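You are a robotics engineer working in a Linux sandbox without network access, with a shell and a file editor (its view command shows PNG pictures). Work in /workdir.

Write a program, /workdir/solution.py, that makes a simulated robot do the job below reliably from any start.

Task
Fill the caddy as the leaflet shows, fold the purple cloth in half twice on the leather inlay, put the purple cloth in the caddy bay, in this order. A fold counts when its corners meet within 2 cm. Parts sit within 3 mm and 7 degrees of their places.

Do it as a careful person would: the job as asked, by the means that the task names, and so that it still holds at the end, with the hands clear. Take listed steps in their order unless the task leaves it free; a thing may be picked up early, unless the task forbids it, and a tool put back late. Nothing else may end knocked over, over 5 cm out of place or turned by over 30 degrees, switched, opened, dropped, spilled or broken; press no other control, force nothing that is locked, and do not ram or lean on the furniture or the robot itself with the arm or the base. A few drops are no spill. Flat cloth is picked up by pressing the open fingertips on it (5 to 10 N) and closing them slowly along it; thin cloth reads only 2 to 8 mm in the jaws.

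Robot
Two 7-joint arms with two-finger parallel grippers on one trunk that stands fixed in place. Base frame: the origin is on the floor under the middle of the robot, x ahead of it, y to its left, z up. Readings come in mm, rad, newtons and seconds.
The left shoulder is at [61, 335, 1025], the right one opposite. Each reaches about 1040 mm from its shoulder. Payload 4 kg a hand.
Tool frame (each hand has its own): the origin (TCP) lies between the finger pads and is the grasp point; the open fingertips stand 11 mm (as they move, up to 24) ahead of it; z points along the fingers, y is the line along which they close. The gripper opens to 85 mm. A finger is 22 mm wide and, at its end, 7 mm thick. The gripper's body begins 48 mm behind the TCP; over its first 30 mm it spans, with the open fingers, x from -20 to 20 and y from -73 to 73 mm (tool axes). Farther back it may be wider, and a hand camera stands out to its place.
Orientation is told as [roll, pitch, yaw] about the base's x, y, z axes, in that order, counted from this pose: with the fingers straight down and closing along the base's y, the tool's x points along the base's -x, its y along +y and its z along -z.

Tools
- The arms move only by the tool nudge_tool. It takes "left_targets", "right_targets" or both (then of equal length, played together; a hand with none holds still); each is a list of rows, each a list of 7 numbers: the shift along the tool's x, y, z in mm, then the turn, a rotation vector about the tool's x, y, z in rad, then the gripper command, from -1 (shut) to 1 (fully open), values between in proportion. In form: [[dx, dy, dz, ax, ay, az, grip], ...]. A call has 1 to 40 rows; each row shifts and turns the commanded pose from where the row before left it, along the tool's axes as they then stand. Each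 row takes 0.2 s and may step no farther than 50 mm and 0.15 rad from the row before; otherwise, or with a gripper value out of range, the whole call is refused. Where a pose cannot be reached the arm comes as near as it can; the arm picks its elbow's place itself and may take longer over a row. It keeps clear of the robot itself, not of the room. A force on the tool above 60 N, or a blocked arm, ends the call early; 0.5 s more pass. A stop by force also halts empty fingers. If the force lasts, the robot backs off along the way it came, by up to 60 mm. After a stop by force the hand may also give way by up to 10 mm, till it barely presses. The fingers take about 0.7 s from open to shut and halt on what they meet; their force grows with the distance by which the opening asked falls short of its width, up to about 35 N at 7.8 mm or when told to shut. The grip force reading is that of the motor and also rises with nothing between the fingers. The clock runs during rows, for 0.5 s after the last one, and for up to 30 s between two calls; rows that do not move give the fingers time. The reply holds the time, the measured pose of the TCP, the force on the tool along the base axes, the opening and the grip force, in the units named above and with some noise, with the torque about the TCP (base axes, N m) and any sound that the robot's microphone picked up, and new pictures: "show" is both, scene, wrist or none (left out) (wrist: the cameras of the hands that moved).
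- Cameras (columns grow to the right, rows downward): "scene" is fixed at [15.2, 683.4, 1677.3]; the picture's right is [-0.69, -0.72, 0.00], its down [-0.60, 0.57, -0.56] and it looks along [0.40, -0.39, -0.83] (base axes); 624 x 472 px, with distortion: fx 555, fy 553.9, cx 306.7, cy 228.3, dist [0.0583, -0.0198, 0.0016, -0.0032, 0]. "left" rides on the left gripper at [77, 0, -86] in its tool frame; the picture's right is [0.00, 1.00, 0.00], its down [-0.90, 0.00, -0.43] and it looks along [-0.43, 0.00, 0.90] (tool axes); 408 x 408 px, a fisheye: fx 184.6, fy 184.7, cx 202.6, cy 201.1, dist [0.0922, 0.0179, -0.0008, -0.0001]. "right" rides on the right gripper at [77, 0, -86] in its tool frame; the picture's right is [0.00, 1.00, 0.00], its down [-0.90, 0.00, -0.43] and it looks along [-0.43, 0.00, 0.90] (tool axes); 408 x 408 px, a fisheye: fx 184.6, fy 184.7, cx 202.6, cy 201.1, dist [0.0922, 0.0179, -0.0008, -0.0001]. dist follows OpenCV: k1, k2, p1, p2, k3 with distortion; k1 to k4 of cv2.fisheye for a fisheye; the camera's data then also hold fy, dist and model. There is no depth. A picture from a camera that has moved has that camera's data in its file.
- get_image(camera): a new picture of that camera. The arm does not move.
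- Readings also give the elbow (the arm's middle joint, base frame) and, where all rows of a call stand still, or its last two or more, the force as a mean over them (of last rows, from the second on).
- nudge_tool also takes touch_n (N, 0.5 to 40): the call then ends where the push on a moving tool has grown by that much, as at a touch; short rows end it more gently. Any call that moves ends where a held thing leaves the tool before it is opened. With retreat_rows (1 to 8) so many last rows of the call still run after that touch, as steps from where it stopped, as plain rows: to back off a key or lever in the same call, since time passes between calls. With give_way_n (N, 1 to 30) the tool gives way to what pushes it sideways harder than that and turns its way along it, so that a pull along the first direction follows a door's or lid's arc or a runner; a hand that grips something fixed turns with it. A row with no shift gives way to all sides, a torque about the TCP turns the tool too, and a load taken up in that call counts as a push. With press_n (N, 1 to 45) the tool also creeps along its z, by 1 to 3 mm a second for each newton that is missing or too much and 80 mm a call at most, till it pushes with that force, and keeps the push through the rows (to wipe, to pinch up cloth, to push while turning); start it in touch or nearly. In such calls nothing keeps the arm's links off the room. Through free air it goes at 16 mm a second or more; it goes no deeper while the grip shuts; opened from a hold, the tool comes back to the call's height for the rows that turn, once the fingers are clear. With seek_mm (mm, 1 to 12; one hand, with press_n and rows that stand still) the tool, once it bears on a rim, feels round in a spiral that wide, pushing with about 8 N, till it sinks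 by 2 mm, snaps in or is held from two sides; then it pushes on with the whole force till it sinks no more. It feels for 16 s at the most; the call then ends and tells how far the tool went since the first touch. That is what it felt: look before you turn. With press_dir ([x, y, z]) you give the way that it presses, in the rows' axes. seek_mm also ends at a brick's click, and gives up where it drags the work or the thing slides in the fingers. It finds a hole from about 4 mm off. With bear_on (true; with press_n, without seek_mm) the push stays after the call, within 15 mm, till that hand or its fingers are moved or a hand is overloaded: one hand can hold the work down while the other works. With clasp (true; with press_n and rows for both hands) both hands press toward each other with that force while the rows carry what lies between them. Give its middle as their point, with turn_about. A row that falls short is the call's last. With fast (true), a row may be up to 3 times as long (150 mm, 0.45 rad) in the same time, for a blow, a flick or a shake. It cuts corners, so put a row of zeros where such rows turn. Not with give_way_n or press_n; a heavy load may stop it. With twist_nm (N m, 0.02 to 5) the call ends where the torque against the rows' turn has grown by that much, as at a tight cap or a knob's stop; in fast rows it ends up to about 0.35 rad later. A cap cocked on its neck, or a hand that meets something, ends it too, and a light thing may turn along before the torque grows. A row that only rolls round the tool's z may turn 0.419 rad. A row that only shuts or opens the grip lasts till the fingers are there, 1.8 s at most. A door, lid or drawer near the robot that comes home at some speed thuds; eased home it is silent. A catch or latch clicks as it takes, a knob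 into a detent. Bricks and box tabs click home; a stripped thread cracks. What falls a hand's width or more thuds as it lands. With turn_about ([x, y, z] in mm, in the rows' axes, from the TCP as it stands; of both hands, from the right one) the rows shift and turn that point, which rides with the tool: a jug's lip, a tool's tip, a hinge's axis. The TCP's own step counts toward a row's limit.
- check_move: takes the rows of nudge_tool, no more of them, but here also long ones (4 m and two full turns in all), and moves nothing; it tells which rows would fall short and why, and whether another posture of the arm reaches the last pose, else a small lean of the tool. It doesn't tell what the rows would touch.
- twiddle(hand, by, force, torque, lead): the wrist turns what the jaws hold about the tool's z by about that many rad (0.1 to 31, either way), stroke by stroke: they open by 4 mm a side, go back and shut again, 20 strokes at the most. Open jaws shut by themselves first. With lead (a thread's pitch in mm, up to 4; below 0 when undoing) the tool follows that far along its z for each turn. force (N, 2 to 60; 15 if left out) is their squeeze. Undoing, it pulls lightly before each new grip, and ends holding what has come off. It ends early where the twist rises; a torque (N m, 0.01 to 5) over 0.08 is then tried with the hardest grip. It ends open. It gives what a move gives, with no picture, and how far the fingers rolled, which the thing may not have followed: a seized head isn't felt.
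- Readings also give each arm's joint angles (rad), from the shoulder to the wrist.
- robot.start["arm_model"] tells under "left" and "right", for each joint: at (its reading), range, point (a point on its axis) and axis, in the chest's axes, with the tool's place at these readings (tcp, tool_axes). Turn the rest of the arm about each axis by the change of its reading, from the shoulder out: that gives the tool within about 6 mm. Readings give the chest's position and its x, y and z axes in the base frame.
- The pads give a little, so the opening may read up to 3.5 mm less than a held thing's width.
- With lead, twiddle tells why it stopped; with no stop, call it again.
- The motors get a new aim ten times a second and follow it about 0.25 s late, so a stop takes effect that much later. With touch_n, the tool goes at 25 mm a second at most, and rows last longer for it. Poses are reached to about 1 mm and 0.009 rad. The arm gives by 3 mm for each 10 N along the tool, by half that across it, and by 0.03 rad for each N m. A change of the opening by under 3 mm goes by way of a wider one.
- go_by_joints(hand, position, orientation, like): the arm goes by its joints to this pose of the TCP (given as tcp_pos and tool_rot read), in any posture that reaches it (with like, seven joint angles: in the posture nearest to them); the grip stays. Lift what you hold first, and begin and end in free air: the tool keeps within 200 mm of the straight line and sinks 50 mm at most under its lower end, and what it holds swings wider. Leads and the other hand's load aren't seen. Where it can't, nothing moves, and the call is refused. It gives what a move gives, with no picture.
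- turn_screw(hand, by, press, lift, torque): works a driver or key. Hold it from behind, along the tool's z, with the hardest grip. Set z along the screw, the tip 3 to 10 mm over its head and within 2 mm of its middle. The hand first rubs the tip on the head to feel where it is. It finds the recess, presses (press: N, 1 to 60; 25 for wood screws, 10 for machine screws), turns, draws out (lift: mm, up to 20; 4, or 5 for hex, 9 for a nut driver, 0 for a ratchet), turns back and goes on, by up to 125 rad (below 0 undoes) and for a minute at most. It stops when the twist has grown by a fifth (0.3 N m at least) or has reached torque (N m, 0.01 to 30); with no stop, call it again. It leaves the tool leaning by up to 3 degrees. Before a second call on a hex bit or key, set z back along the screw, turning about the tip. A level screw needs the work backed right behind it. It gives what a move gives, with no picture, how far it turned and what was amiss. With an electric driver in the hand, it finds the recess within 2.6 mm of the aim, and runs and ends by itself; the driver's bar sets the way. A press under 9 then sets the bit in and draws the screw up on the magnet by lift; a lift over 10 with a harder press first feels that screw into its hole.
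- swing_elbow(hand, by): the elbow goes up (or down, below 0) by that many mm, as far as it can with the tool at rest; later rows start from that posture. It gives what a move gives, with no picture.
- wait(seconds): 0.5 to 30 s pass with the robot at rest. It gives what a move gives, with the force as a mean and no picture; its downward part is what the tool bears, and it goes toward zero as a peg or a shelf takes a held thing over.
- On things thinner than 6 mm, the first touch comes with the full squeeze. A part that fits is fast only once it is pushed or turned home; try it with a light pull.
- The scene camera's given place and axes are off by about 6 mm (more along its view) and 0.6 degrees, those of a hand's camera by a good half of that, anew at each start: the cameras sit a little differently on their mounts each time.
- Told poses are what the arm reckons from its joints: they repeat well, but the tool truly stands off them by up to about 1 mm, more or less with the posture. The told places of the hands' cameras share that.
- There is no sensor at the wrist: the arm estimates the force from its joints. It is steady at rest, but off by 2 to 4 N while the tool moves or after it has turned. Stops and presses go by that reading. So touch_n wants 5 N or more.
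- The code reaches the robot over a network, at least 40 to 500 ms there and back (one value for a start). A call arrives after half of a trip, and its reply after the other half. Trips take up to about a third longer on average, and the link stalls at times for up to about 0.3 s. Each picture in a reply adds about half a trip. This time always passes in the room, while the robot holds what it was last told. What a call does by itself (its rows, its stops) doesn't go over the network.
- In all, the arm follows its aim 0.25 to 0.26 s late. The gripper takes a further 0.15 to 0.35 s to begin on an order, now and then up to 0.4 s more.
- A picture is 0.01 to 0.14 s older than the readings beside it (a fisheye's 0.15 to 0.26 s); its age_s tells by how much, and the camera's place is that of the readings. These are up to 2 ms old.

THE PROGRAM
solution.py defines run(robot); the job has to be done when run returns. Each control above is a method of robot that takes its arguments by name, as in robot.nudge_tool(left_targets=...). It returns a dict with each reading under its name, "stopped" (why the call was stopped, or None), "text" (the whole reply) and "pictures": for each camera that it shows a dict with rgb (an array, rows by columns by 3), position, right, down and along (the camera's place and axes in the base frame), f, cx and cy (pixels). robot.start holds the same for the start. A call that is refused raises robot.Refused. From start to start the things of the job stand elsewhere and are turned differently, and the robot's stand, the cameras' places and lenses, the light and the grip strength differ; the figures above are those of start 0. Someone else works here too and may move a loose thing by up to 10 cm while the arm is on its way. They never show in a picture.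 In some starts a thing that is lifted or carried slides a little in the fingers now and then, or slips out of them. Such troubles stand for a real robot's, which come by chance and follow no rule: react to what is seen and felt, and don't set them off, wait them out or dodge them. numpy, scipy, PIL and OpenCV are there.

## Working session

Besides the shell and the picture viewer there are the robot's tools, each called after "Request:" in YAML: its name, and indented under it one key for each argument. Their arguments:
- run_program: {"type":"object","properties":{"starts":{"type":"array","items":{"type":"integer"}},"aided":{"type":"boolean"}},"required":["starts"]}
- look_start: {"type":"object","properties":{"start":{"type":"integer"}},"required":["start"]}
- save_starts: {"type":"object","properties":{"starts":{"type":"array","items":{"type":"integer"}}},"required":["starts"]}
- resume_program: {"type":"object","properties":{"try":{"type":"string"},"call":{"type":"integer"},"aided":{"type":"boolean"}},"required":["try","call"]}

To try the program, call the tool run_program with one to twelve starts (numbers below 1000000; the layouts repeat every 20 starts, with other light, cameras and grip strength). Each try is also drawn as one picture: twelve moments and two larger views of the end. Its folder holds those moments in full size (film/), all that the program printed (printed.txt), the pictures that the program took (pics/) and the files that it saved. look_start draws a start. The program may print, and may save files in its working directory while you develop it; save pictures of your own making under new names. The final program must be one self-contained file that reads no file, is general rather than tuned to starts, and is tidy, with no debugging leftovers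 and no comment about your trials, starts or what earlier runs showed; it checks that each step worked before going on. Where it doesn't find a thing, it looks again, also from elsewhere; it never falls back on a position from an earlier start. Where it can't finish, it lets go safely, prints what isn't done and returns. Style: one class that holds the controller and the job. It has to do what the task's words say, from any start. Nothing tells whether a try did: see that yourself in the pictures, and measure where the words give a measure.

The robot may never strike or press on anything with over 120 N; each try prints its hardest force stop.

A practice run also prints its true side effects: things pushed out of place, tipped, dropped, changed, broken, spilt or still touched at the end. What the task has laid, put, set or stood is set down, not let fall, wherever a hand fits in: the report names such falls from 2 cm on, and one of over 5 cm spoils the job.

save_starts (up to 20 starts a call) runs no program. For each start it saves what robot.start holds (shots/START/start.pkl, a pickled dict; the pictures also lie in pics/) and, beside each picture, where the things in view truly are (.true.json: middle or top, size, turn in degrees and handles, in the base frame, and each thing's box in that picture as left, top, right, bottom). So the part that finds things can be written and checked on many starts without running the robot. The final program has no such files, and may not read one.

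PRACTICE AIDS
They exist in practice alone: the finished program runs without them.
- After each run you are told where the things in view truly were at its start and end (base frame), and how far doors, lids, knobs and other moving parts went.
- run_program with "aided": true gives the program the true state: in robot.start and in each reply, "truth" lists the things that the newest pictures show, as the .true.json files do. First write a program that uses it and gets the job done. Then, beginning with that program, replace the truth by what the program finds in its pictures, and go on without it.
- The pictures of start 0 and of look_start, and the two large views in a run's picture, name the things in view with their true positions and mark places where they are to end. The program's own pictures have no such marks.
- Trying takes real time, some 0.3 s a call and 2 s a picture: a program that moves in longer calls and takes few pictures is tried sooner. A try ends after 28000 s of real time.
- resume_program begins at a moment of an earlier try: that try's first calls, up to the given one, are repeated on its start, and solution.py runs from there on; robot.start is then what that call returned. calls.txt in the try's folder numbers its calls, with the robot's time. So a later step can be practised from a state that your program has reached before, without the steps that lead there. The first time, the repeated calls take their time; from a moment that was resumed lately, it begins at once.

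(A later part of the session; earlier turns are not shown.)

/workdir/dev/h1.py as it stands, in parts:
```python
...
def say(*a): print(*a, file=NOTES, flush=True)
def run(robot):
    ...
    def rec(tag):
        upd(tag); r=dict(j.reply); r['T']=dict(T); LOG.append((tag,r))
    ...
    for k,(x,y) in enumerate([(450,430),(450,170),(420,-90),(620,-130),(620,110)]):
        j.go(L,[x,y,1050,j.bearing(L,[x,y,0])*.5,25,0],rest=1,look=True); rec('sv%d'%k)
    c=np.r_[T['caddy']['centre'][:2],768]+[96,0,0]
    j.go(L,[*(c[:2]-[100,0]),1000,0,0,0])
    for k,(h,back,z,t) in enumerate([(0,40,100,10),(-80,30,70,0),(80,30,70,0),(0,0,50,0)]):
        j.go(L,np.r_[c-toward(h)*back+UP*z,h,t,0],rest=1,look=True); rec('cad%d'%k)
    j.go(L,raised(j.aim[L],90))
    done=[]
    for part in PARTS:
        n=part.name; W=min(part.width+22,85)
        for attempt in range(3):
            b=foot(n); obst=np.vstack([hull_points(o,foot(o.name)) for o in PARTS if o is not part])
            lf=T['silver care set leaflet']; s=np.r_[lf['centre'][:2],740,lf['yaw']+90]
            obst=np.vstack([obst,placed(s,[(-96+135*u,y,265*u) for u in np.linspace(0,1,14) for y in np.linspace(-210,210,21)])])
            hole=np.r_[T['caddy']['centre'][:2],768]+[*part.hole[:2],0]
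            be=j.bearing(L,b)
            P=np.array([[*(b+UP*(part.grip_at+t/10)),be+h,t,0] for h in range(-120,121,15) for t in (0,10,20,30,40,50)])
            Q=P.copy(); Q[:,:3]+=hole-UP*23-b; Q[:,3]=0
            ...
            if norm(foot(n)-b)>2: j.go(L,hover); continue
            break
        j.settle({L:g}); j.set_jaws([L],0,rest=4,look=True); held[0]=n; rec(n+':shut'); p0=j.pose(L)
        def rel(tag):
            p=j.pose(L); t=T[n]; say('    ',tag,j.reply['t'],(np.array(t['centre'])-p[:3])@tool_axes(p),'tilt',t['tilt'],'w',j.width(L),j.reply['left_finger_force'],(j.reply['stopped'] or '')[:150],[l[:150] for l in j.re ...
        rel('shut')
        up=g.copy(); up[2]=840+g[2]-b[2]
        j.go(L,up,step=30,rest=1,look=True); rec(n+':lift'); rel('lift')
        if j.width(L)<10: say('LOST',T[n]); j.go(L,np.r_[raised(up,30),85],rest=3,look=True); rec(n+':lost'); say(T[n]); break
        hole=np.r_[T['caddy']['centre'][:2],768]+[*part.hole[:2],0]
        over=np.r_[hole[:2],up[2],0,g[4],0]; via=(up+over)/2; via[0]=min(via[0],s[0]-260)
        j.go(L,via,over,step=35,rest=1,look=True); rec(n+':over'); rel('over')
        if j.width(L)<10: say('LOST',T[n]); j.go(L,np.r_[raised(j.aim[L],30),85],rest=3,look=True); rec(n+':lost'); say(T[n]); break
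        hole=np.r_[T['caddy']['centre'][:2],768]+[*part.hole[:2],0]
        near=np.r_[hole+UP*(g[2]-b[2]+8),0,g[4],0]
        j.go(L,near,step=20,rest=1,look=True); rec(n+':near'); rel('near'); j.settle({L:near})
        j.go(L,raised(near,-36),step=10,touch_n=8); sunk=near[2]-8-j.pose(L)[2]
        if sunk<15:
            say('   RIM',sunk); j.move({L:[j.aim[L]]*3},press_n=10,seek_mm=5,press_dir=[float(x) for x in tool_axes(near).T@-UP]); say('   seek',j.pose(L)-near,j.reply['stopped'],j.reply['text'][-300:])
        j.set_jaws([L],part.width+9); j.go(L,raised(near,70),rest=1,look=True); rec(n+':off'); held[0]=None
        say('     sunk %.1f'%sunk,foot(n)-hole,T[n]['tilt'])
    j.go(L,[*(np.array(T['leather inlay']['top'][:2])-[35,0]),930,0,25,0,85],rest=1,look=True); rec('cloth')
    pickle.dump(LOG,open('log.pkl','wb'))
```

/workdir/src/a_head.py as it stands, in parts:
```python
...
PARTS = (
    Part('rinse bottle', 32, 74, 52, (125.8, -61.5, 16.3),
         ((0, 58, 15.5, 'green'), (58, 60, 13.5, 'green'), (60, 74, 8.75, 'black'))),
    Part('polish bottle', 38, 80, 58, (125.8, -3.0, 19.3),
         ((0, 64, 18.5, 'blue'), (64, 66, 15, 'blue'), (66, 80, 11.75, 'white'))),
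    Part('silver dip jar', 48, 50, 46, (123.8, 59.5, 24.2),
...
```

```bash
cd /workdir; cat runs/026_start1/notes.txt | cut -c1-220; echo; cat runs/026_start2/notes.txt | cut -c1-400; ls runs/026_start2; du -sh runs/026_start1
```

```text
rinse bottle [ 457. -129.  740.] pose [-4.5  0. ] strain 0.00 clear 49
     shut 47.6 [-0.7  0.1 14.9] tilt 0 w 31.6 25.8  ["left joints allow a turn about the tool's z of: [4.363, -2.793]"]
     lift 49.3 [-0.9 -0.  14.6] tilt 0 w 31.6 25.7  ["left joints allow a turn about the tool's z of: [4.363, -2.618]"]
     over 54.0 [-0.8  0.  15.1] tilt 0 w 31.6 26.0  ["left joints allow a turn about the tool's z of: [3.665, -4.189]"]
     near 55.7 [-0.9 -0.2 14.6] tilt 0 w 31.6 25.8  ["left joints allow a turn about the tool's z of: [3.665, -4.189]"]
     sunk 23.0 [ -0.8  -0.5 -23. ] 0
polish bottle [469. 126. 740.] pose [2.9 0. ] strain 0.00 clear 84
     shut 76.5 [-0.3 -0.5 17.5] tilt 1 w 37.6 25.4  ["left joints allow a turn about the tool's z of: [4.538, -3.491]"]
     lift 78.3 [-0.3  0.3 17.3] tilt 1 w 37.6 25.5  ["left joints allow a turn about the tool's z of: [4.538, -3.491]"]
     over 81.6 [-0.5 -0.1 17.8] tilt 1 w 37.6 26.2  ["left joints allow a turn about the tool's z of: [3.491, -4.189]"]
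     near 83.4 [-0.4 -0.  17.8] tilt 1 w 37.6 25.6  ["left joints allow a turn about the tool's z of: [3.491, -4.189]"]
     sunk 23.2 [  0.2   0.  -23. ] 0
silver dip jar [315.  94. 740.] pose [1.5 0. ] strain 0.00 clear 67
     shut 105.3 [ 0.1 -0.2 21. ] tilt 1 w 47.2 25.7  ["left joints allow a turn about the tool's z of: [5.061, -3.491]"]
     lift 107.0 [-1.2 -0.2 21.1] tilt 1 w 47.2 25.3  ["left joints allow a turn about the tool's z of: [5.236, -3.665]"]
     over 111.3 [-0.9 -0.3 21.1] tilt 1 w 47.2 25.7  ["left joints allow a turn about the tool's z of: [3.316, -4.189]"]
     near 113.0 [-0.8 -0.3 20.5] tilt 1 w 47.2 25.5  ["left joints allow a turn about the tool's z of: [3.316, -4.189]"]
     sunk 15.5 [  0.2   1.5 -23. ] 0
dusting brush [ 375. -237.  740.] pose [-1.2  0. ] strain 0.15 clear 94
     shut 135.6 [ 0.3  0.5 22.9] tilt 0 w 18.4 26.0  ["left joints allow a turn about the tool's z of: [4.538, -2.269]"]
     lift 137.3 [ 0.7  0.5 23.1] tilt 1 w 18.4 26.1  ["left joints allow a turn about the tool's z of: [4.538, -2.094]"]
     over 142.4 [ 0.6  0.3 23.8] tilt 1 w 18.4 25.8  ["left joints allow a turn about the tool's z of: [3.84, -4.363]"]
     near 144.2 [ 0.8  0.1 23.1] tilt 1 w 18.4 25.9  ["left joints allow a turn about the tool's z of: [3.84, -4.363]"]
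     sunk 23.0 [ -1.1  -0.5 -23. ] 0
wax stick [341. -49. 744.] pose [6.1 0. ] strain 0.00 clear 31
     shut 165.7 [-0.4 -0.1 20.3] tilt 0 w 18.8 25.5  ["left joints allow a turn about the tool's z of: [5.061, -2.967]"]
     lift 167.4 [-0.3 -0.3 20.6] tilt 0 w 18.8 25.3  ["left joints allow a turn about the tool's z of: [5.061, -2.967]"]
     over 172.1 [-1.  -0.2 20.3] tilt 0 w 18.8 25.4  ["left joints allow a turn about the tool's z of: [3.665, -4.363]"]
     near 173.9 [-0.8  0.5 20.5] tilt 0 w 18.8 25.5  ["left joints allow a turn about the tool's z of: [3.665, -4.363]"]
     sunk 21.1 [ -0.1  -1.2 -23. ] 0
swab tube [557. -21. 744.] pose [-5.7  0. ] strain 0.00 clear 111
     shut 194.8 [ 0.1 -0.4 20.2] tilt 0 w 22.4 25.4  ["left joints allow a turn about the tool's z of: [4.189, -2.967]"]
     lift 196.5 [ 0.2 -0.3 19.6] tilt 0 w 22.4 26.0  ["left joints allow a turn about the tool's z of: [4.189, -2.967]"]
     over 201.2 [ 0.2 -0.2 20.2] tilt 1 w 22.4 26.1  ["left joints allow a turn about the tool's z of: [3.491, -4.538]"]
     near 203.0 [ 0.1 -0.2 19.3] tilt 1 w 22.4 25.5  ["left joints allow a turn about the tool's z of: [3.491, -4.538]"]
     sunk 23.1 [  0.9   1.2 -23. ] 0
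rouge stick [281. -82. 744.] pose [-2.1  0. ] strain 0.00 clear 353
     shut 221.4 [-0.   0.1 21.2] tilt 0 w 26.8 26.0  ["left joints allow a turn about the tool's z of: [5.061, -2.618]"]
     lift 223.1 [ 0.2  0.2 21.4] tilt 0 w 26.8 25.4  ["left joints allow a turn about the tool's z of: [5.061, -2.618]"]
     over 228.2 [-0.1  0.2 21.4] tilt 0 w 26.8 26.1  ["left joints allow a turn about the tool's z of: [3.316, -4.538]"]
     near 230.0 [ 0.3 -0.5 21.4] tilt 0 w 26.8 25.5  ["left joints allow a turn about the tool's z of: [3.491, -4.538]"]
     sunk 22.5 [ -0.1   0.6 -23. ] 0

rinse bottle [ 362. -277.  740.] pose [-19.  10.] strain 0.00 clear 20
     shut 47.4 [-3.  -0.1 16. ] tilt 0 w 31.6 39.2  ["left joints allow a turn about the tool's z of: [4.363, -2.618]"]
     lift 49.1 [-3.3 -0.2 16. ] tilt 0 w 31.6 38.4  ["left joints allow a turn about the tool's z of: [4.189, -2.618]"]
     over 54.1 [-3.   0.1 17. ] tilt 0 w 31.6 38.3  ["left joints allow a turn about the tool's z of: [3.665, -3.84]"]
     near 56.0 [-3.   0.5 16.9] tilt 0 w 31.6 38.5  ["left joints allow a turn about the tool's z of: [3.665, -3.84]"]
     sunk 21.9 [  0.2  -0.5 -23. ] 0
polish bottle [ 634. -130.  744.] pose [-9.1 20. ] strain 0.00 clear 69
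     shut 77.0 [-6.   0.3 19.5] tilt 0 w 38.1 38.5  ["left joints allow a turn about the tool's z of: [4.189, -2.967]"]
     lift 79.2 [-38.   -7.4 110. ] tilt 0 w 0.0 30.2 stopped in row 5 (left hand): the held thing left the tool; the commanded pose is now the measured one ["left joints allow a turn about the tool's z of: [4.014, -2.793]"]
LOST {'name': 'polish bottle', 'centre': [637.0, -123.0, 784.0], 'size': [38.0, 38.0, 80.0], 'yaw': 111.0, 'tilt': 0, 'foot_top_z': [744.0, 824.0]}
{'name': 'polish bottle', 'centre': [637.0, -123.0, 784.0], 'size': [38.0, 38.0, 80.0], 'yaw': 111.0, 'tilt': 0, 'foot_top_z': [744.0, 824.0]}
calls.txt
film
film.png
log.pkl
notes.txt
pics
printed.txt
solution.py
52M	runs/026_start1
```

```bash
cd /workdir; df -h . | tail -1; python - <<'E'
s=open('dev/h1.py').read()
s=s.replace("('left_','right_','t:','chest','stopped')","('left','right','t:','chest','stopped')")
s=s.replace("    for part in PARTS:\n        n=part.name;","    todo=list(PARTS); tries=0\n    while todo and tries<11:\n        part=todo[0]; tries+=1\n        if T[part.name]['tilt']>20: say('LYING',T[part.name]); todo.pop(0); continue\n        n=part.name;")
s=s.replace("rec(n+':lost'); say(T[n]); break","rec(n+':lost'); say(T[n]); held[0]=None; continue")
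s=s.replace("        say('     sunk %.1f'","        todo.pop(0); say('     sunk %.1f'")
open('dev/h1.py','w').write(s)
E
cat src/a_head.py src/b_geom.py src/d_ctl.py dev/h1.py > solution.py; python -c "import ast;ast.parse(open('solution.py').read())"
```

```text
/dev/vda        252G  2.1G   80G   3% /
```

Request:
run_program:
  starts: [2,3,4,5,6,8,9,10]
  aided: true

```text
start 2: the program ran to its end; ended at 235 s after 112 calls; force stops 0; side effects: none; picture: runs/027_start2/film.png
truly, at the start (base frame, mm): silver dip jar middle [406.0, -4.0, 766.0], turned -179.0 degrees; polish bottle middle [634.0, -130.0, 784.0], turned 123.0 degrees; rinse bottle middle [362.0, -277.0, 777.0], turned 143.0 degrees; rouge stick middle [362.0, -182.0, 773.0], turned -162.0 degrees; swab tube middle [667.0, 4.0, 772.0], turned -151.0 degrees; wax stick middle [500.0, -293.0, 770.0], turned -147.0 degrees; dusting brush middle [396.0, -104.0, 780.0], turned 11.0 degrees; purple cloth middle [503.0, 75.0, 740.0], its own corners [[376.0, 207.0, 741.0], [369.0, -42.0, 741.0], [622.0, -51.0, 741.0], [628.0, 198.0, 742.0]], 100% lying open; leather inlay top [520.0, 130.0, 740.0], turned -90.0 degrees; caddy bay top [459.0, 420.0, 745.0], turned -90.0 degrees; grey goods tray middle [498.0, -147.0, 745.0], turned -91.0 degrees; caddy middle [515.0, 420.0, 754.0], turned -90.0 degrees; silver care set leaflet middle [831.0, 212.0, 873.0], turned -83.0 degrees
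truly, at the end (base frame, mm): silver dip jar middle [638.0, 481.0, 770.0], turned -180.0 degrees; polish bottle middle [641.0, 417.0, 785.0], turned 130.0 degrees; rinse bottle middle [641.0, 358.0, 782.0], turned 165.0 degrees; rouge stick middle [582.0, 485.0, 774.0], turned -166.0 degrees; swab tube middle [582.0, 438.0, 777.0], turned -152.0 degrees; wax stick middle [580.0, 393.0, 775.0], turned -123.0 degrees; dusting brush middle [581.0, 352.0, 781.0], turned 16.0 degrees; purple cloth middle [503.0, 75.0, 740.0], its own corners [[376.0, 207.0, 741.0], [369.0, -42.0, 741.0], [622.0, -51.0, 741.0], [628.0, 198.0, 742.0]], 100% lying open; leather inlay top [520.0, 130.0, 740.0], turned -90.0 degrees; caddy bay top [458.0, 420.0, 745.0], turned -90.0 degrees; grey goods tray middle [498.0, -147.0, 745.0], turned -91.0 degrees; caddy middle [515.0, 420.0, 754.0], turned -90.0 degrees; silver care set leaflet middle [831.0, 212.0, 873.0], turned -83.0 degrees

start 3: the program ran to its end; ended at 276 s after 110 calls; force stops 0; side effects: none; picture: runs/027_start3/film.png
truly, at the start (base frame, mm): silver dip jar middle [530.0, -230.0, 765.0], turned -24.0 degrees; polish bottle middle [646.0, 100.0, 780.0], turned -132.0 degrees; rinse bottle middle [759.0, 2.0, 777.0], turned 112.0 degrees; rouge stick middle [450.0, -200.0, 769.0], turned 121.0 degrees; swab tube middle [333.0, 19.0, 772.0], turned 111.0 degrees; wax stick middle [527.0, -58.0, 774.0], turned 104.0 degrees; dusting brush middle [646.0, -16.0, 780.0], turned -81.0 degrees; purple cloth middle [521.0, 229.0, 740.0], its own corners [[394.0, 359.0, 741.0], [389.0, 110.0, 741.0], [642.0, 103.0, 740.0], [646.0, 352.0, 742.0]], 100% lying open; leather inlay top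 [520.0, 230.0, 740.0], turned -90.0 degrees; caddy bay top [458.0, 520.0, 745.0], turned -90.0 degrees; caddy middle [515.0, 520.0, 754.0], turned -90.0 degrees; silver care set leaflet middle [869.0, 290.0, 873.0], turned -103.0 degrees
truly, at the end (base frame, mm): silver dip jar middle [638.0, 579.0, 770.0], turned -3.0 degrees; polish bottle middle [641.0, 517.0, 785.0], turned -123.0 degrees; rinse bottle middle [641.0, 458.0, 782.0], turned 102.0 degrees; rouge stick middle [580.0, 585.0, 774.0], turned 120.0 degrees; swab tube middle [581.0, 537.0, 777.0], turned 116.0 degrees; wax stick middle [581.0, 493.0, 775.0], turned 101.0 degrees; dusting brush middle [581.0, 452.0, 781.0], turned -79.0 degrees; purple cloth middle [521.0, 229.0, 740.0], its own corners [[394.0, 359.0, 741.0], [389.0, 110.0, 741.0], [642.0, 103.0, 741.0], [646.0, 352.0, 742.0]], 100% lying open; leather inlay top [520.0, 230.0, 740.0], turned -90.0 degrees; caddy bay top [458.0, 520.0, 745.0], turned -90.0 degrees; grey goods tray middle [515.0, -45.0, 745.0], turned -90.0 degrees; caddy middle [515.0, 520.0, 754.0], turned -90.0 degrees; silver care set leaflet middle [869.0, 290.0, 873.0], turned -103.0 degrees

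start 4: the program ran to its end; ended at 265 s after 107 calls; force stops 0; side effects: none; picture: runs/027_start4/film.png
truly, at the start (base frame, mm): silver dip jar middle [395.0, 97.0, 765.0], turned 7.0 degrees; polish bottle middle [562.0, -178.0, 780.0], turned -68.0 degrees; rinse bottle middle [558.0, 99.0, 778.0], turned 170.0 degrees; rouge stick middle [392.0, 12.0, 773.0], turned -128.0 degrees; swab tube middle [639.0, 164.0, 773.0], turned -56.0 degrees; wax stick middle [427.0, -41.0, 774.0], turned -137.0 degrees; dusting brush middle [484.0, 7.0, 780.0], turned -77.0 degrees; purple cloth middle [546.0, 206.0, 740.0], its own corners [[385.0, 292.0, 741.0], [456.0, 53.0, 741.0], [698.0, 122.0, 741.0], [627.0, 361.0, 742.0]], 100% lying open; leather inlay top [520.0, 230.0, 740.0], turned -90.0 degrees; caddy bay top [459.0, 520.0, 745.0], turned -90.0 degrees; caddy middle [515.0, 520.0, 754.0], turned -90.0 degrees; grey goods tray middle [492.0, -39.0, 745.0], turned -90.0 degrees
truly, at the end (base frame, mm): silver dip jar middle [638.0, 579.0, 770.0], turned -32.0 degrees; polish bottle middle [640.0, 517.0, 785.0], turned -57.0 degrees; rinse bottle middle [642.0, 458.0, 782.0], turned 166.0 degrees; rouge stick middle [582.0, 585.0, 774.0], turned -129.0 degrees; swab tube middle [581.0, 538.0, 777.0], turned -55.0 degrees; wax stick middle [582.0, 493.0, 775.0], turned -104.0 degrees; dusting brush middle [580.0, 451.0, 781.0], turned -84.0 degrees; purple cloth middle [546.0, 206.0, 740.0], its own corners [[385.0, 292.0, 741.0], [456.0, 53.0, 741.0], [698.0, 122.0, 741.0], [627.0, 361.0, 742.0]], 100% lying open; leather inlay top [520.0, 230.0, 740.0], turned -90.0 degrees; caddy bay top [458.0, 520.0, 745.0], turned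 -90.0 degrees; grey goods tray middle [492.0, -39.0, 745.0], turned -90.0 degrees; caddy middle [515.0, 520.0, 754.0], turned -90.0 degrees; silver care set leaflet middle [839.0, 195.0, 873.0], turned -84.0 degrees

start 5: the program ran to its end; ended at 224 s after 141 calls; force stops 0; side effects: none; picture: runs/027_start5/film.png
truly, at the start (base frame, mm): silver dip jar middle [776.0, -57.0, 765.0], turned -7.0 degrees; polish bottle middle [453.0, -70.0, 784.0], turned -68.0 degrees; rinse bottle middle [548.0, -198.0, 777.0], turned -89.0 degrees; rouge stick middle [370.0, -169.0, 769.0], turned -134.0 degrees; swab tube middle [388.0, -38.0, 772.0], turned -109.0 degrees; wax stick middle [645.0, -82.0, 774.0], turned 52.0 degrees; dusting brush middle [716.0, 121.0, 776.0], turned -76.0 degrees; purple cloth middle [580.0, 127.0, 740.0], its own corners [[445.0, 250.0, 741.0], [454.0, 1.0, 741.0], [706.0, 8.0, 741.0], [697.0, 256.0, 742.0]], 100% lying open; leather inlay top [570.0, 180.0, 740.0], turned -90.0 degrees; caddy bay top [509.0, 470.0, 745.0], turned -90.0 degrees; grey goods tray middle [565.0, -95.0, 745.0], turned -90.0 degrees; caddy middle [565.0, 470.0, 754.0], turned -90.0 degrees
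truly, at the end (base frame, mm): silver dip jar middle [688.0, 530.0, 770.0], turned 11.0 degrees; polish bottle middle [691.0, 468.0, 785.0], turned -67.0 degrees; rinse bottle middle [691.0, 409.0, 782.0], turned -72.0 degrees; rouge stick middle [370.0, -169.0, 769.0], turned -134.0 degrees; swab tube middle [388.0, -38.0, 772.0], turned -109.0 degrees; wax stick middle [645.0, -82.0, 774.0], turned 53.0 degrees; dusting brush middle [631.0, 402.0, 781.0], turned -74.0 degrees; purple cloth middle [580.0, 127.0, 740.0], its own corners [[445.0, 250.0, 741.0], [454.0, 1.0, 741.0], [706.0, 8.0, 741.0], [697.0, 256.0, 742.0]], 100% lying open; leather inlay top [570.0, 180.0, 740.0], turned -90.0 degrees; caddy bay top [508.0, 470.0, 745.0], turned -90.0 degrees; grey goods tray middle [565.0, -95.0, 745.0], turned -90.0 degrees; caddy middle [565.0, 470.0, 754.0], turned -90.0 degrees; silver care set leaflet middle [887.0, 261.0, 873.0], turned -83.0 degrees

start 6: the program ran to its end; ended at 243 s after 115 calls; force stops 0; side effects: none; picture: runs/027_start6/film.png
truly, at the start (base frame, mm): silver dip jar middle [429.0, 116.0, 765.0], turned -97.0 degrees; polish bottle middle [512.0, -31.0, 784.0], turned -177.0 degrees; rinse bottle middle [608.0, -1.0, 781.0], turned 150.0 degrees; rouge stick middle [414.0, 27.0, 773.0], turned -171.0 degrees; swab tube middle [375.0, -144.0, 772.0], turned -132.0 degrees; wax stick middle [362.0, -49.0, 774.0], turned 126.0 degrees; dusting brush middle [469.0, 27.0, 780.0], turned 104.0 degrees; purple cloth middle [472.0, 251.0, 740.0], its own corners [[353.0, 390.0, 741.0], [333.0, 142.0, 741.0], [584.0, 118.0, 741.0], [604.0, 366.0, 742.0]], 100% lying open; leather inlay top [470.0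, 280.0, 740.0], turned -90.0 degrees; caddy bay top [409.0, 570.0, 745.0], turned -90.0 degrees; caddy middle [465.0, 570.0, 754.0], turned -90.0 degrees; silver care set leaflet middle [803.0, 250.0, 873.0], turned -89.0 degrees
truly, at the end (base frame, mm): silver dip jar middle [584.0, 632.0, 770.0], turned -126.0 degrees; polish bottle middle [585.0, 569.0, 785.0], turned -169.0 degrees; rinse bottle middle [584.0, 509.0, 782.0], turned 150.0 degrees; rouge stick middle [526.0, 639.0, 774.0], turned -174.0 degrees; swab tube middle [526.0, 591.0, 777.0], turned -135.0 degrees; wax stick middle [525.0, 544.0, 775.0], turned 133.0 degrees; dusting brush middle [523.0, 504.0, 781.0], turned 110.0 degrees; purple cloth middle [472.0, 251.0, 740.0], its own corners [[353.0, 390.0, 741.0], [333.0, 142.0, 741.0], [584.0, 118.0, 741.0], [604.0, 366.0, 742.0]], 100% lying open; leather inlay top [470.0, 280.0, 740.0], turned -90.0 degrees; caddy bay top [403.0, 576.0, 745.0], turned -92.0 degrees; grey goods tray middle [465.0, 5.0, 745.0], turned -90.0 degrees; caddy middle [460.0, 574.0, 754.0], turned -92.0 degrees; silver care set leaflet middle [803.0, 250.0, 873.0], turned -89.0 degrees

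start 8: the program ran to its end; ended at 259 s after 114 calls; force stops 0; side effects: none; picture: runs/027_start8/film.png
truly, at the start (base frame, mm): silver dip jar middle [445.0, -189.0, 765.0], turned 156.0 degrees; polish bottle middle [399.0, 60.0, 780.0], turned 91.0 degrees; rinse bottle middle [267.0, 188.0, 777.0], turned -26.0 degrees; rouge stick middle [385.0, -64.0, 773.0], turned 25.0 degrees; swab tube middle [504.0, 141.0, 773.0], turned 110.0 degrees; wax stick middle [447.0, -73.0, 774.0], turned -45.0 degrees; dusting brush middle [490.0, -64.0, 780.0], turned 142.0 degrees; purple cloth middle [422.0, 228.0, 740.0], its own corners [[294.0, 359.0, 741.0], [289.0, 110.0, 741.0], [542.0, 103.0, 741.0], [546.0, 352.0, 742.0]], 100% lying open; leather inlay top [420.0, 230.0, 740.0], turned -90.0 degrees; caddy bay top [359.0, 520.0, 745.0], turned -90.0 degrees; caddy middle [415.0, 520.0, 754.0], turned -90.0 degrees; grey goods tray middle [415.0, -45.0, 745.0], turned -90.0 degrees; silver care set leaflet middle [759.0, 219.0, 873.0], turned -102.0 degrees
truly, at the end (base frame, mm): silver dip jar middle [540.0, 580.0, 770.0], turned 150.0 degrees; polish bottle middle [542.0, 518.0, 785.0], turned 79.0 degrees; rinse bottle middle [540.0, 457.0, 782.0], turned -96.0 degrees; rouge stick middle [482.0, 585.0, 774.0], turned 31.0 degrees; swab tube middle [482.0, 537.0, 777.0], turned 103.0 degrees; wax stick middle [482.0, 493.0, 775.0], turned -44.0 degrees; dusting brush middle [482.0, 451.0, 781.0], turned 140.0 degrees; purple cloth middle [422.0, 228.0, 740.0], its own corners [[294.0, 359.0, 741.0], [289.0, 110.0, 741.0], [542.0, 103.0, 741.0], [546.0, 352.0, 742.0]], 100% lying open; leather inlay top [420.0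, 230.0, 740.0], turned -90.0 degrees; caddy bay top [359.0, 520.0, 745.0], turned -90.0 degrees; grey goods tray middle [415.0, -45.0, 745.0], turned -90.0 degrees; caddy middle [415.0, 520.0, 754.0], turned -90.0 degrees; silver care set leaflet middle [759.0, 219.0, 873.0], turned -102.0 degrees

start 9: the program ran to its end; ended at 251 s after 116 calls; force stops 0; side effects: none; picture: runs/027_start9/film.png
truly, at the start (base frame, mm): silver dip jar middle [430.0, 55.0, 766.0], turned -124.0 degrees; polish bottle middle [585.0, 36.0, 780.0], turned -55.0 degrees; rinse bottle middle [410.0, -277.0, 777.0], turned 171.0 degrees; rouge stick middle [334.0, -119.0, 773.0], turned -28.0 degrees; swab tube middle [242.0, -19.0, 772.0], turned -53.0 degrees; wax stick middle [475.0, -51.0, 774.0], turned 131.0 degrees; dusting brush middle [242.0, -161.0, 776.0], turned -127.0 degrees; purple cloth middle [394.0, 142.0, 740.0], its own corners [[275.0, 281.0, 741.0], [255.0, 32.0, 741.0], [506.0, 10.0, 741.0], [526.0, 258.0, 742.0]], 100% lying open; leather inlay top [420.0, 180.0, 740.0], turned -90.0 degrees; caddy bay top [359.0, 470.0, 745.0], turned -90.0 degrees; caddy middle [415.0, 470.0, 754.0], turned -90.0 degrees; silver care set leaflet middle [738.0, 163.0, 873.0], turned -87.0 degrees; grey goods tray middle [415.0, -95.0, 745.0], turned -90.0 degrees
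truly, at the end (base frame, mm): silver dip jar middle [539.0, 530.0, 770.0], turned -118.0 degrees; polish bottle middle [540.0, 467.0, 785.0], turned -56.0 degrees; rinse bottle middle [541.0, 408.0, 782.0], turned -173.0 degrees; rouge stick middle [481.0, 535.0, 774.0], turned -29.0 degrees; swab tube middle [481.0, 488.0, 777.0], turned -50.0 degrees; wax stick middle [482.0, 443.0, 775.0], turned 127.0 degrees; dusting brush middle [481.0, 401.0, 781.0], turned -132.0 degrees; purple cloth middle [394.0, 142.0, 740.0], its own corners [[275.0, 281.0, 741.0], [255.0, 32.0, 741.0], [506.0, 10.0, 741.0], [526.0, 258.0, 742.0]], 100% lying open; leather inlay top [420.0, 180.0, 740.0], turned -90.0 degrees; caddy bay top [359.0, 470.0, 745.0], turned -90.0 degrees; grey goods tray middle [415.0, -95.0, 745.0], turned -90.0 degrees; caddy middle [415.0, 470.0, 754.0], turned -90.0 degrees; silver care set leaflet middle [738.0, 163.0, 873.0], turned -87.0 degrees

start 10: the program ran to its end; ended at 253 s after 120 calls; force stops 0; side effects: none; picture: runs/027_start10/film.png
truly, at the start (base frame, mm): silver dip jar middle [321.0, -196.0, 765.0], turned 103.0 degrees; polish bottle middle [481.0, 4.0, 781.0], turned -25.0 degrees; rinse bottle middle [420.0, -127.0, 781.0], turned -12.0 degrees; rouge stick middle [607.0, 28.0, 770.0], turned 55.0 degrees; swab tube middle [591.0, -105.0, 776.0], turned 128.0 degrees; wax stick middle [678.0, -4.0, 770.0], turned 111.0 degrees; dusting brush middle [503.0, -149.0, 780.0], turned 77.0 degrees; purple cloth middle [580.0, 118.0, 740.0], its own corners [[426.0, 217.0, 741.0], [477.0, -27.0, 741.0], [725.0, 22.0, 741.0], [674.0, 266.0, 742.0]], 100% lying open; leather inlay top [520.0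, 130.0, 740.0], turned -90.0 degrees; caddy bay top [458.0, 420.0, 745.0], turned -90.0 degrees; grey goods tray middle [515.0, -145.0, 745.0], turned -90.0 degrees; caddy middle [515.0, 420.0, 754.0], turned -90.0 degrees
truly, at the end (base frame, mm): silver dip jar middle [639.0, 480.0, 770.0], turned 104.0 degrees; polish bottle middle [642.0, 417.0, 785.0], turned -34.0 degrees; rinse bottle middle [640.0, 358.0, 782.0], turned -5.0 degrees; rouge stick middle [580.0, 485.0, 774.0], turned 55.0 degrees; swab tube middle [581.0, 438.0, 777.0], turned 137.0 degrees; wax stick middle [582.0, 393.0, 775.0], turned 125.0 degrees; dusting brush middle [580.0, 352.0, 781.0], turned 79.0 degrees; purple cloth middle [580.0, 118.0, 740.0], its own corners [[426.0, 217.0, 741.0], [477.0, -27.0, 741.0], [725.0, 22.0, 741.0], [674.0, 266.0, 742.0]], 100% lying open; leather inlay top [520.0, 130.0, 740.0], turned -90.0 degrees; caddy bay top [458.0, 420.0, 745.0], turned -90.0 degrees; grey goods tray middle [515.0, -145.0, 745.0], turned -90.0 degrees; caddy middle [515.0, 420.0, 754.0], turned -90.0 degrees; silver care set leaflet middle [855.0, 158.0, 873.0], turned -88.0 degrees
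```

```bash
cd /workdir; for s in 2 3 4 5 6 8 9 10; do echo "== $s"; grep -E "MOVED|LOST|RIM|seek|LYING|stopped|sunk" runs/027_start$s/notes.txt | cut -c1-260; done
```

```text
== 2
     sunk 22.3 [  0.2   0.5 -23. ] 0
     sunk 22.7 [  0.2   0.  -23. ] 0
   RIM 14.700000000000045
   seek [ -0.6   1.3 -31.4   0.    0.2  -0.4] stopped in row 3 (left hand): it sank and bears again, or is held from two sides; the commanded pose is now the measured one [3.316, -4.014]
stopped in row 3 (left hand): it sank and bears again, or is held from two sides; the commanded pose is now the measured one
     sunk 14.7 [ -0.8   1.5 -23. ] 0
     sunk 22.8 [ -0.1   0.5 -23. ] 0
     sunk 21.1 [ -1.1  -0.2 -23. ] 0
     sunk 22.8 [  0.9   0.2 -23. ] 0
     sunk 23.0 [  0.9  -0.4 -23. ] 0
== 3
     sunk 22.5 [  0.2  -0.5 -23. ] 0
     sunk 22.7 [  0.2   0.  -23. ] 0
     sunk 17.3 [ -0.8  -0.5 -23. ] 0
     sunk 22.7 [ -0.1  -0.5 -23. ] 0
     sunk 19.7 [ -0.1  -0.2 -23. ] 0
     sunk 22.9 [ -0.1  -0.8 -23. ] 0
     sunk 22.7 [ -1.1  -0.4 -23. ] 0
== 4
     sunk 23.9 [  1.2  -0.5 -23. ] 0
     sunk 22.1 [ -0.8  -1.  -23. ] 0
   RIM 13.5
   seek [ -0.3   0.2 -30.9   0.1   0.1  -0.2] stopped in row 3 (left hand): it sank and bears again, or is held from two sides; the commanded pose is now the measured one  [3.142, -3.84]
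stopped in row 3 (left hand): it sank and bears again, or is held from two sides; the commanded pose is now the measured one
     sunk 13.5 [ -0.8  -0.5 -23. ] 0
     sunk 23.0 [ -1.1  -0.5 -23. ] 0
     sunk 21.6 [  0.9  -0.2 -23. ] 0
     sunk 22.6 [ -0.1   0.2 -23. ] 0
     sunk 23.2 [  0.9  -0.4 -23. ] 0
== 5
     sunk 23.3 [  0.2   0.5 -23. ] 0
     sunk 22.9 [  1.2   1.  -23. ] 0
     sunk 19.0 [ -0.8   0.5 -23. ] 0
   RIM 3.7000000000000455
   seek [  0.3  -0.4 -33.4   0.2   0.2  -0.5] stopped in row 3 (left hand): it sank and bears again, or is held from two sides; the commanded pose is now the measured one .934, -0.873]
stopped in row 3 (left hand): it sank and bears again, or is held from two sides; the commanded pose is now the measured one
     sunk 3.7 [ -0.1   0.5 -23. ] 0
LOST {'name': 'wax stick', 'centre': [645.0, -82.0, 774.0], 'size': [19.0, 19.0, 60.0], 'yaw': 52.0, 'tilt': 0, 'foot_top_z': [744.0, 804.0]}
LOST {'name': 'wax stick', 'centre': [645.0, -82.0, 774.0], 'size': [19.0, 19.0, 60.0], 'yaw': 52.0, 'tilt': 0, 'foot_top_z': [744.0, 804.0]}
LOST {'name': 'wax stick', 'centre': [645.0, -82.0, 774.0], 'size': [19.0, 19.0, 60.0], 'yaw': 52.0, 'tilt': 0, 'foot_top_z': [744.0, 804.0]}
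LOST {'name': 'wax stick', 'centre': [645.0, -82.0, 774.0], 'size': [19.0, 19.0, 60.0], 'yaw': 52.0, 'tilt': 0, 'foot_top_z': [744.0, 804.0]}
LOST {'name': 'wax stick', 'centre': [645.0, -82.0, 774.0], 'size': [19.0, 19.0, 60.0], 'yaw': 53.0, 'tilt': 0, 'foot_top_z': [744.0, 804.0]}
LOST {'name': 'wax stick', 'centre': [645.0, -82.0, 774.0], 'size': [19.0, 19.0, 60.0], 'yaw': 53.0, 'tilt': 0, 'foot_top_z': [744.0, 804.0]}
LOST {'name': 'wax stick', 'centre': [645.0, -82.0, 774.0], 'size': [19.0, 19.0, 60.0], 'yaw': 53.0, 'tilt': 0, 'foot_top_z': [744.0, 804.0]}
== 6
     sunk 22.8 [ -0.8   0.5 -23. ] 0
     sunk 23.3 [  0.2   1.  -23. ] 0
   RIM 13.600000000000023
   seek [ -5.4   2.4 -31.2  -0.2   0.5  -0.5] None 7, -0.082, 1.365, 0.442]
   MOVED at silver dip jar:off 131.1 polish bottle [591.0, 568.0, 785.0] [585.0, 568.0, 785.0] -168.0 -169.0 0 tcp [586.  633.4 886.1]
   MOVED at silver dip jar:off 131.1 rinse bottle [590.0, 509.0, 782.0] [583.0, 509.0, 782.0] 151.0 150.0 0 tcp [586.  633.4 886.1]
   MOVED at silver dip jar:off 131.1 caddy [465.0, 570.0, 754.0] [459.0, 574.0, 754.0] -90.0 -92.0 0 tcp [586.  633.4 886.1]
     sunk 13.6 [ -4.8   2.5 -23. ] 0
   RIM 2.3999999999999773
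   seek [  0.   -0.8 -30.9   0.1   0.3  -0.2] stopped in row 3 (left hand): it sank and bears again, or is held from two sides; the commanded pose is now the measured one .491, -4.189]
stopped in row 3 (left hand): it sank and bears again, or is held from two sides; the commanded pose is now the measured one
     sunk 2.4 [ -2.1  -1.5 -23. ] 0
   RIM 2.5
   seek [  1.1  -1.  -30.6  -0.1  -0.5  -2.3] stopped in row 3 (left hand): it sank and bears again, or is held from two sides; the commanded pose is now the measured one 3.316, -4.363]
stopped in row 3 (left hand): it sank and bears again, or is held from two sides; the commanded pose is now the measured one
     sunk 2.5 [ -0.1  -3.2 -23. ] 0
     sunk 23.0 [ -0.1  -0.8 -23. ] 0
     sunk 22.9 [ -0.1  -0.4 -23. ] 0
== 8
     sunk 22.4 [ -0.8  -1.5 -23. ] 0
     sunk 22.9 [  1.2   0.  -23. ] 0
   RIM 13.299999999999955
   seek [  0.5   0.2 -30.4   0.1   0.   -0.9] stopped in row 3 (left hand): it sank and bears again, or is held from two sides; the commanded pose is now the measured one  [3.316, -4.189]
stopped in row 3 (left hand): it sank and bears again, or is held from two sides; the commanded pose is now the measured one
     sunk 13.3 [  0.2   0.5 -23. ] 0
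     sunk 22.5 [  0.9  -0.5 -23. ] 0
     sunk 21.1 [  0.9  -0.2 -23. ] 0
     sunk 22.8 [  0.9  -0.8 -23. ] 0
     sunk 22.4 [  0.9  -0.4 -23. ] 0
== 9
     sunk 23.0 [  0.2  -0.5 -23. ] 0
     sunk 22.5 [ -0.8  -1.  -23. ] 0
     sunk 15.0 [  0.2   0.5 -23. ] 0
     sunk 22.8 [ -0.1  -0.5 -23. ] 0
     sunk 21.5 [  0.9  -0.2 -23. ] 0
     sunk 22.1 [ -0.1   0.2 -23. ] 0
     sunk 23.3 [ -0.1  -0.4 -23. ] 0
== 10
     sunk 22.7 [ -0.8   0.5 -23. ] 0
     sunk 21.7 [  1.2   0.  -23. ] 0
   RIM 13.299999999999955
   seek [  0.2   0.7 -30.1   0.3  -0.2   0. ] stopped in row 3 (left hand): it sank and bears again, or is held from two sides; the commanded pose is now the measured one [3.316, -3.84]
stopped in row 3 (left hand): it sank and bears again, or is held from two sides; the commanded pose is now the measured one
     sunk 13.3 [  0.2   0.5 -23. ] 0
     sunk 22.6 [ -1.1   0.5 -23. ] 0
     sunk 21.6 [  0.9  -0.2 -23. ] 0
     sunk 24.0 [ -0.1   0.2 -23. ] 0
     sunk 22.8 [ -1.1  -0.4 -23. ] 0
```

```bash
cd /workdir; sed -n 12,40p runs/027_start5/notes.txt | cut -c1-250; python - <<'E'
import pickle,numpy as np
np.set_printoptions(suppress=True,precision=2,linewidth=200)
L=pickle.load(open('runs/027_start5/log.pkl','rb'))
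for t,r in L[8:48]:
    print(t,np.array(r['left_tcp_pos']),np.array(r['left_tool_rot']),np.array(r['left_joint angles']),r['left_elbow'],'OUT' if 'out of reach' in r['text'] else '')
E
```

```text
     sunk 22.9 [  1.2   1.  -23. ] 0
silver dip jar [776. -57. 740.] pose [-13.5  40. ] strain 0.00 clear 28
     shut 100.8 [-15.5  -1.1  19.9] tilt 0 w 47.2 21.4  
     lift 102.5 [-19.1  -0.3  21.3] tilt 3 w 46.9 21.4  
     over 107.1 [-19.1  -0.7  21.9] tilt 3 w 46.9 21.7  
     near 108.8 [-19.9  -0.3  21.6] tilt 3 w 46.9 21.4  
     sunk 19.0 [ -0.8   0.5 -23. ] 0
dusting brush [716. 121. 740.] pose [-2.9 10. ] strain 0.00 clear 65
     shut 128.3 [-4.1 -0.2 23.7] tilt 0 w 17.8 21.8  
     lift 129.9 [-4.2 -0.7 24.5] tilt 0 w 17.8 21.4  
     over 132.8 [-3.3 -1.2 21.7] tilt 4 w 17.5 21.6  
     near 134.4 [-3.1 -2.  22.1] tilt 4 w 17.5 21.7  
   RIM 3.7000000000000455
   seek [  0.3  -0.4 -33.4   0.2   0.2  -0.5] stopped in row 3 (left hand): it sank and bears again, or is held from two sides; the commanded pose is now the measured one .934, -0.873]
the left tool went since the first touch: [-0.4, -0.1, -21.3]
chest position: [0.1, -0.0, 1025.0]
chest axes: [[1.0, 0.0, 0.0], [0.0, 1.0, 0.0], [0.0, 0.0, 1.0]]
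stopped in row 3 (left hand): it sank and bears again, or is held from two sides; the commanded pose is now the measured one
     sunk 3.7 [ -0.1   0.5 -23. ] 0
wax stick [645. -82. 744.] pose [-5.3 20. ] strain 0.00 clear 167
     shut 157.3 [ 2.5 -2.6 57.2] tilt 0 w 0.0 12.2  
     lift 158.2 [ 0.3 -2.8 61.2] tilt 0 w 0.0 12.1  
LOST {'name': 'wax stick', 'centre': [645.0, -82.0, 774.0], 'size': [19.0, 19.0, 60.0], 'yaw': 52.0, 'tilt': 0, 'foot_top_z': [744.0, 804.0]}
{'name': 'wax stick', 'centre': [645.0, -82.0, 774.0], 'size': [19.0, 19.0, 60.0], 'yaw': 52.0, 'tilt': 0, 'foot_top_z': [744.0, 804.0]}
wax stick [645. -82. 744.] pose [-5.3 20. ] strain 0.00 clear 167
     shut 167.5 [ 1.7 -2.6 58.3] tilt 0 w 0.0 13.7  
     lift 168.3 [-0.6 -3.2 61.2] tilt 0 w 0.0 14.2  
LOST {'name': 'wax stick', 'centre': [645.0, -82.0, 774.0], 'size': [19.0, 19.0, 60.0], 'yaw': 52.0, 'tilt': 0, 'foot_top_z': [744.0, 804.0]}
{'name': 'wax stick', 'centre': [645.0, -82.0, 774.0], 'size': [19.0, 19.0, 60.0], 'yaw': 52.0, 'tilt': 0, 'foot_top_z': [744.0, 804.0]}
cad3 [661.  470.7 817.5] [-0.    0.    3.14] [-0.56  1.08 -0.81  1.1   0.75  1.24 -0.19] [369.2, 533.0, 1226.0] 
rinse bottle:top [ 477.9 -176.8  859.4] [0.   0.35 2.84] [ 0.63  0.93 -0.72  1.3   0.99  1.   -1.28] [333.9, 138.0, 1280.0] 
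rinse bottle:hover [ 547.9 -197.4  858.1] [0.   0.34 2.84] [ 0.63  1.05 -0.71  1.01  0.95  1.09 -1.07] [357.0, 120.9, 1238.2] 
rinse bottle:down [ 548.4 -198.2  794.5] [0.   0.35 2.84] [ 0.64  1.13 -0.67  1.06  1.01  0.98 -1.14] [367.9, 110.9, 1209.9] 
rinse bottle:shut [ 547.4 -198.3  793.7] [0.   0.35 2.84] [ 0.64  1.12 -0.67  1.07  1.01  0.98 -1.15] [367.9, 110.9, 1209.9] 
rinse bottle:lift [ 548.1 -197.8  893.7] [0.   0.35 2.84] [ 0.63  1.02 -0.74  0.97  0.94  1.16 -1.03] [351.0, 126.1, 1249.9] 
rinse bottle:over [692.3 408.8 894.8] [-0.    0.35  3.14] [-0.6   0.85 -0.85  1.43  0.82  0.84 -0.43] [314.0, 512.0, 1306.0] 
rinse bottle:near [691.7 407.4 830. ] [0.   0.35 3.14] [-0.56  0.92 -0.77  1.49  0.91  0.7  -0.52] [336.9, 513.9, 1282.0] 
rinse bottle:off [690.6 409.1 900.3] [ 0.01  0.35 -3.13] [-0.6   0.84 -0.85  1.42  0.8   0.85 -0.42] [311.9, 512.0, 1309.0] 
polish bottle:top [345.8 -69.6 860.5] [0.   0.   3.13] [ 0.47  0.78 -0.81  1.6   0.64  1.04 -1.46] [324.9, 203.0, 1325.9] 
polish bottle:hover [453.9 -69.4 868.5] [ 0.   -0.    3.14] [ 0.4   0.9  -0.8   1.31  0.64  1.19 -1.23] [363.8, 209.8, 1290.1] 
polish bottle:down [452.6 -70.2 802.1] [ 0.   -0.    3.14] [ 0.41  0.98 -0.75  1.38  0.7   1.06 -1.28] [381.0, 195.9, 1262.0] 
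polish bottle:shut [452.7 -69.9 801.9] [0.   0.   3.13] [ 0.41  0.98 -0.74  1.38  0.71  1.05 -1.28] [379.9, 196.9, 1262.9] 
polish bottle:lift [452.4 -70.  898.5] [0.   0.   3.13] [ 0.4   0.86 -0.81  1.28  0.62  1.25 -1.22] [354.0, 214.1, 1303.0] 
polish bottle:over [692.1 466.8 899.9] [-0.01  0.   -3.14] [-0.47  1.06 -0.83  0.82  0.71  1.48 -0.11] [381.1, 501.9, 1236.0] 
polish bottle:near [691.2 466.2 834.6] [-0.01  0.   -3.14] [-0.49  1.11 -0.79  0.93  0.72  1.33 -0.14] [388.0, 512.9, 1215.0] 
polish bottle:off [690.3 465.7 898.8] [-0.    0.    3.14] [-0.46  1.04 -0.78  0.84  0.66  1.45 -0.09] [379.0, 498.1, 1241.8] 
silver dip jar:top [742.1 -48.7 859.2] [0.01 0.69 2.9 ] [ 0.36  0.98 -0.48  1.25  1.26  0.58 -1.25] [388.9, 213.9, 1261.0] 
silver dip jar:hover [775.6 -56.8 849.2] [0.  0.7 2.9] [ 0.36  1.07 -0.51  1.1   1.22  0.62 -1.12] [407.1, 208.0, 1229.9] 
silver dip jar:down [775.3 -57.4 789.4] [0.   0.7  2.91] [ 0.38  1.15 -0.44  1.12  1.32  0.53 -1.26] [416.9, 192.9, 1199.9] 
silver dip jar:shut [775.8 -57.  790.2] [-0.01  0.7   2.9 ] [ 0.39  1.15 -0.44  1.11  1.32  0.54 -1.26] [416.0, 192.1, 1201.0] 
silver dip jar:lift [775.8 -56.7 890.6] [-0.01  0.7   2.9 ] [ 0.35  1.02 -0.55  1.07  1.15  0.69 -1.03] [398.9, 215.0, 1245.9] 
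silver dip jar:over [687.5 529.4 888.1] [ 0.    0.7  -3.14] [-0.62  0.69 -0.28  1.72  2.34 -0.16 -1.92] [273.0, 490.2, 1350.9] 
silver dip jar:near [688.3 528.7 825.4] [ 0.    0.7  -3.14] [-0.75  0.86 -0.5   1.75  2.33  0.05 -1.78] [287.0, 550.0, 1302.1] 
silver dip jar:off [689.3 528.4 897.4] [-0.    0.69  3.14] [-0.58  0.67 -0.23  1.71  2.36 -0.2  -1.96] [273.0, 476.8, 1356.0] 
dusting brush:top [623.6 125.3 859.3] [0.   0.17 3.09] [ 0.87  0.91  0.97  1.42  2.33 -1.04 -2.88] [282.0, 77.9, 1279.1] 
dusting brush:hover [715.  121.8 856.9] [0.   0.17 3.09] [ 0.68  1.07  0.95  1.    2.3  -1.23 -3.  ] [355.0, 101.9, 1220.1] 
dusting brush:down [715.8 120.3 801.3] [-0.01  0.17  3.09] [ 0.69  1.15  0.93  1.05  2.26 -1.13 -2.96] [361.9, 91.0, 1194.0] 
dusting brush:shut [716.  120.8 801.1] [0.   0.17 3.09] [ 0.69  1.15  0.93  1.05  2.25 -1.13 -2.96] [362.8, 91.8, 1193.8] 
dusting brush:lift [715.8 121.4 900.9] [0.   0.17 3.09] [ 0.67  1.03  0.97  0.94  2.33 -1.31 -3.03] [350.1, 110.9, 1237.9] 
dusting brush:over [630.5 401.8 900.9] [ 0.    0.17 -3.14] [ 0.4   0.8   0.98  1.48  2.33 -1.1  -2.42] [343.9, 220.0, 1314.9] 
dusting brush:near [631.2 402.  836.3] [ 0.    0.17 -3.14] [ 0.36  0.87  0.9   1.55  2.26 -0.96 -2.35] [367.1, 222.0, 1291.1] 
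dusting brush:off [630.7 401.5 906.5] [ 0.01  0.17 -3.14] [ 0.39  0.79  0.98  1.47  2.34 -1.11 -2.42] [343.0, 221.9, 1316.9] 
wax stick:top [571.5 -75.1 858.8] [-0.    0.35  3.05] [ 1.37  1.31  1.61  1.37  1.79 -1.31 -3.04] [152.0, -67.0, 1128.9] 
wax stick:hover [608.3 -78.3 853.5] [-0.    0.35  3.05] [ 1.27  1.43  1.77  1.24  1.62 -1.45 -3.06] [195.0, -65.1, 1077.9] OUT
wax stick:down [613.  -80.1 845.2] [-0.    0.35  3.04] [ 1.26  1.46  1.8   1.22  1.57 -1.47 -3.06] [202.1, -65.1, 1064.1] OUT
wax stick:shut [622.9 -82.3 826.9] [-0.    0.35  3.03] [ 1.24  1.47  1.75  1.2   1.57 -1.43 -3.06] [209.0, -61.9, 1060.1] 
wax stick:lift [623.6 -82.6 831.4] [-0.    0.35  3.03] [ 1.24  1.47  1.76  1.19  1.58 -1.43 -3.07] [210.0, -62.0, 1063.1] OUT
wax stick:lost [624.5 -83.  836.8] [-0.    0.35  3.02] [ 1.23  1.46  1.76  1.18  1.58 -1.44 -3.06] [210.9, -60.9, 1067.0] OUT
wax stick:top [572.4 -75.8 860. ] [0.01 0.35 3.05] [ 1.36  1.43  1.8   1.37  1.61 -1.47 -3.01] [160.0, -75.9, 1077.8] 
```

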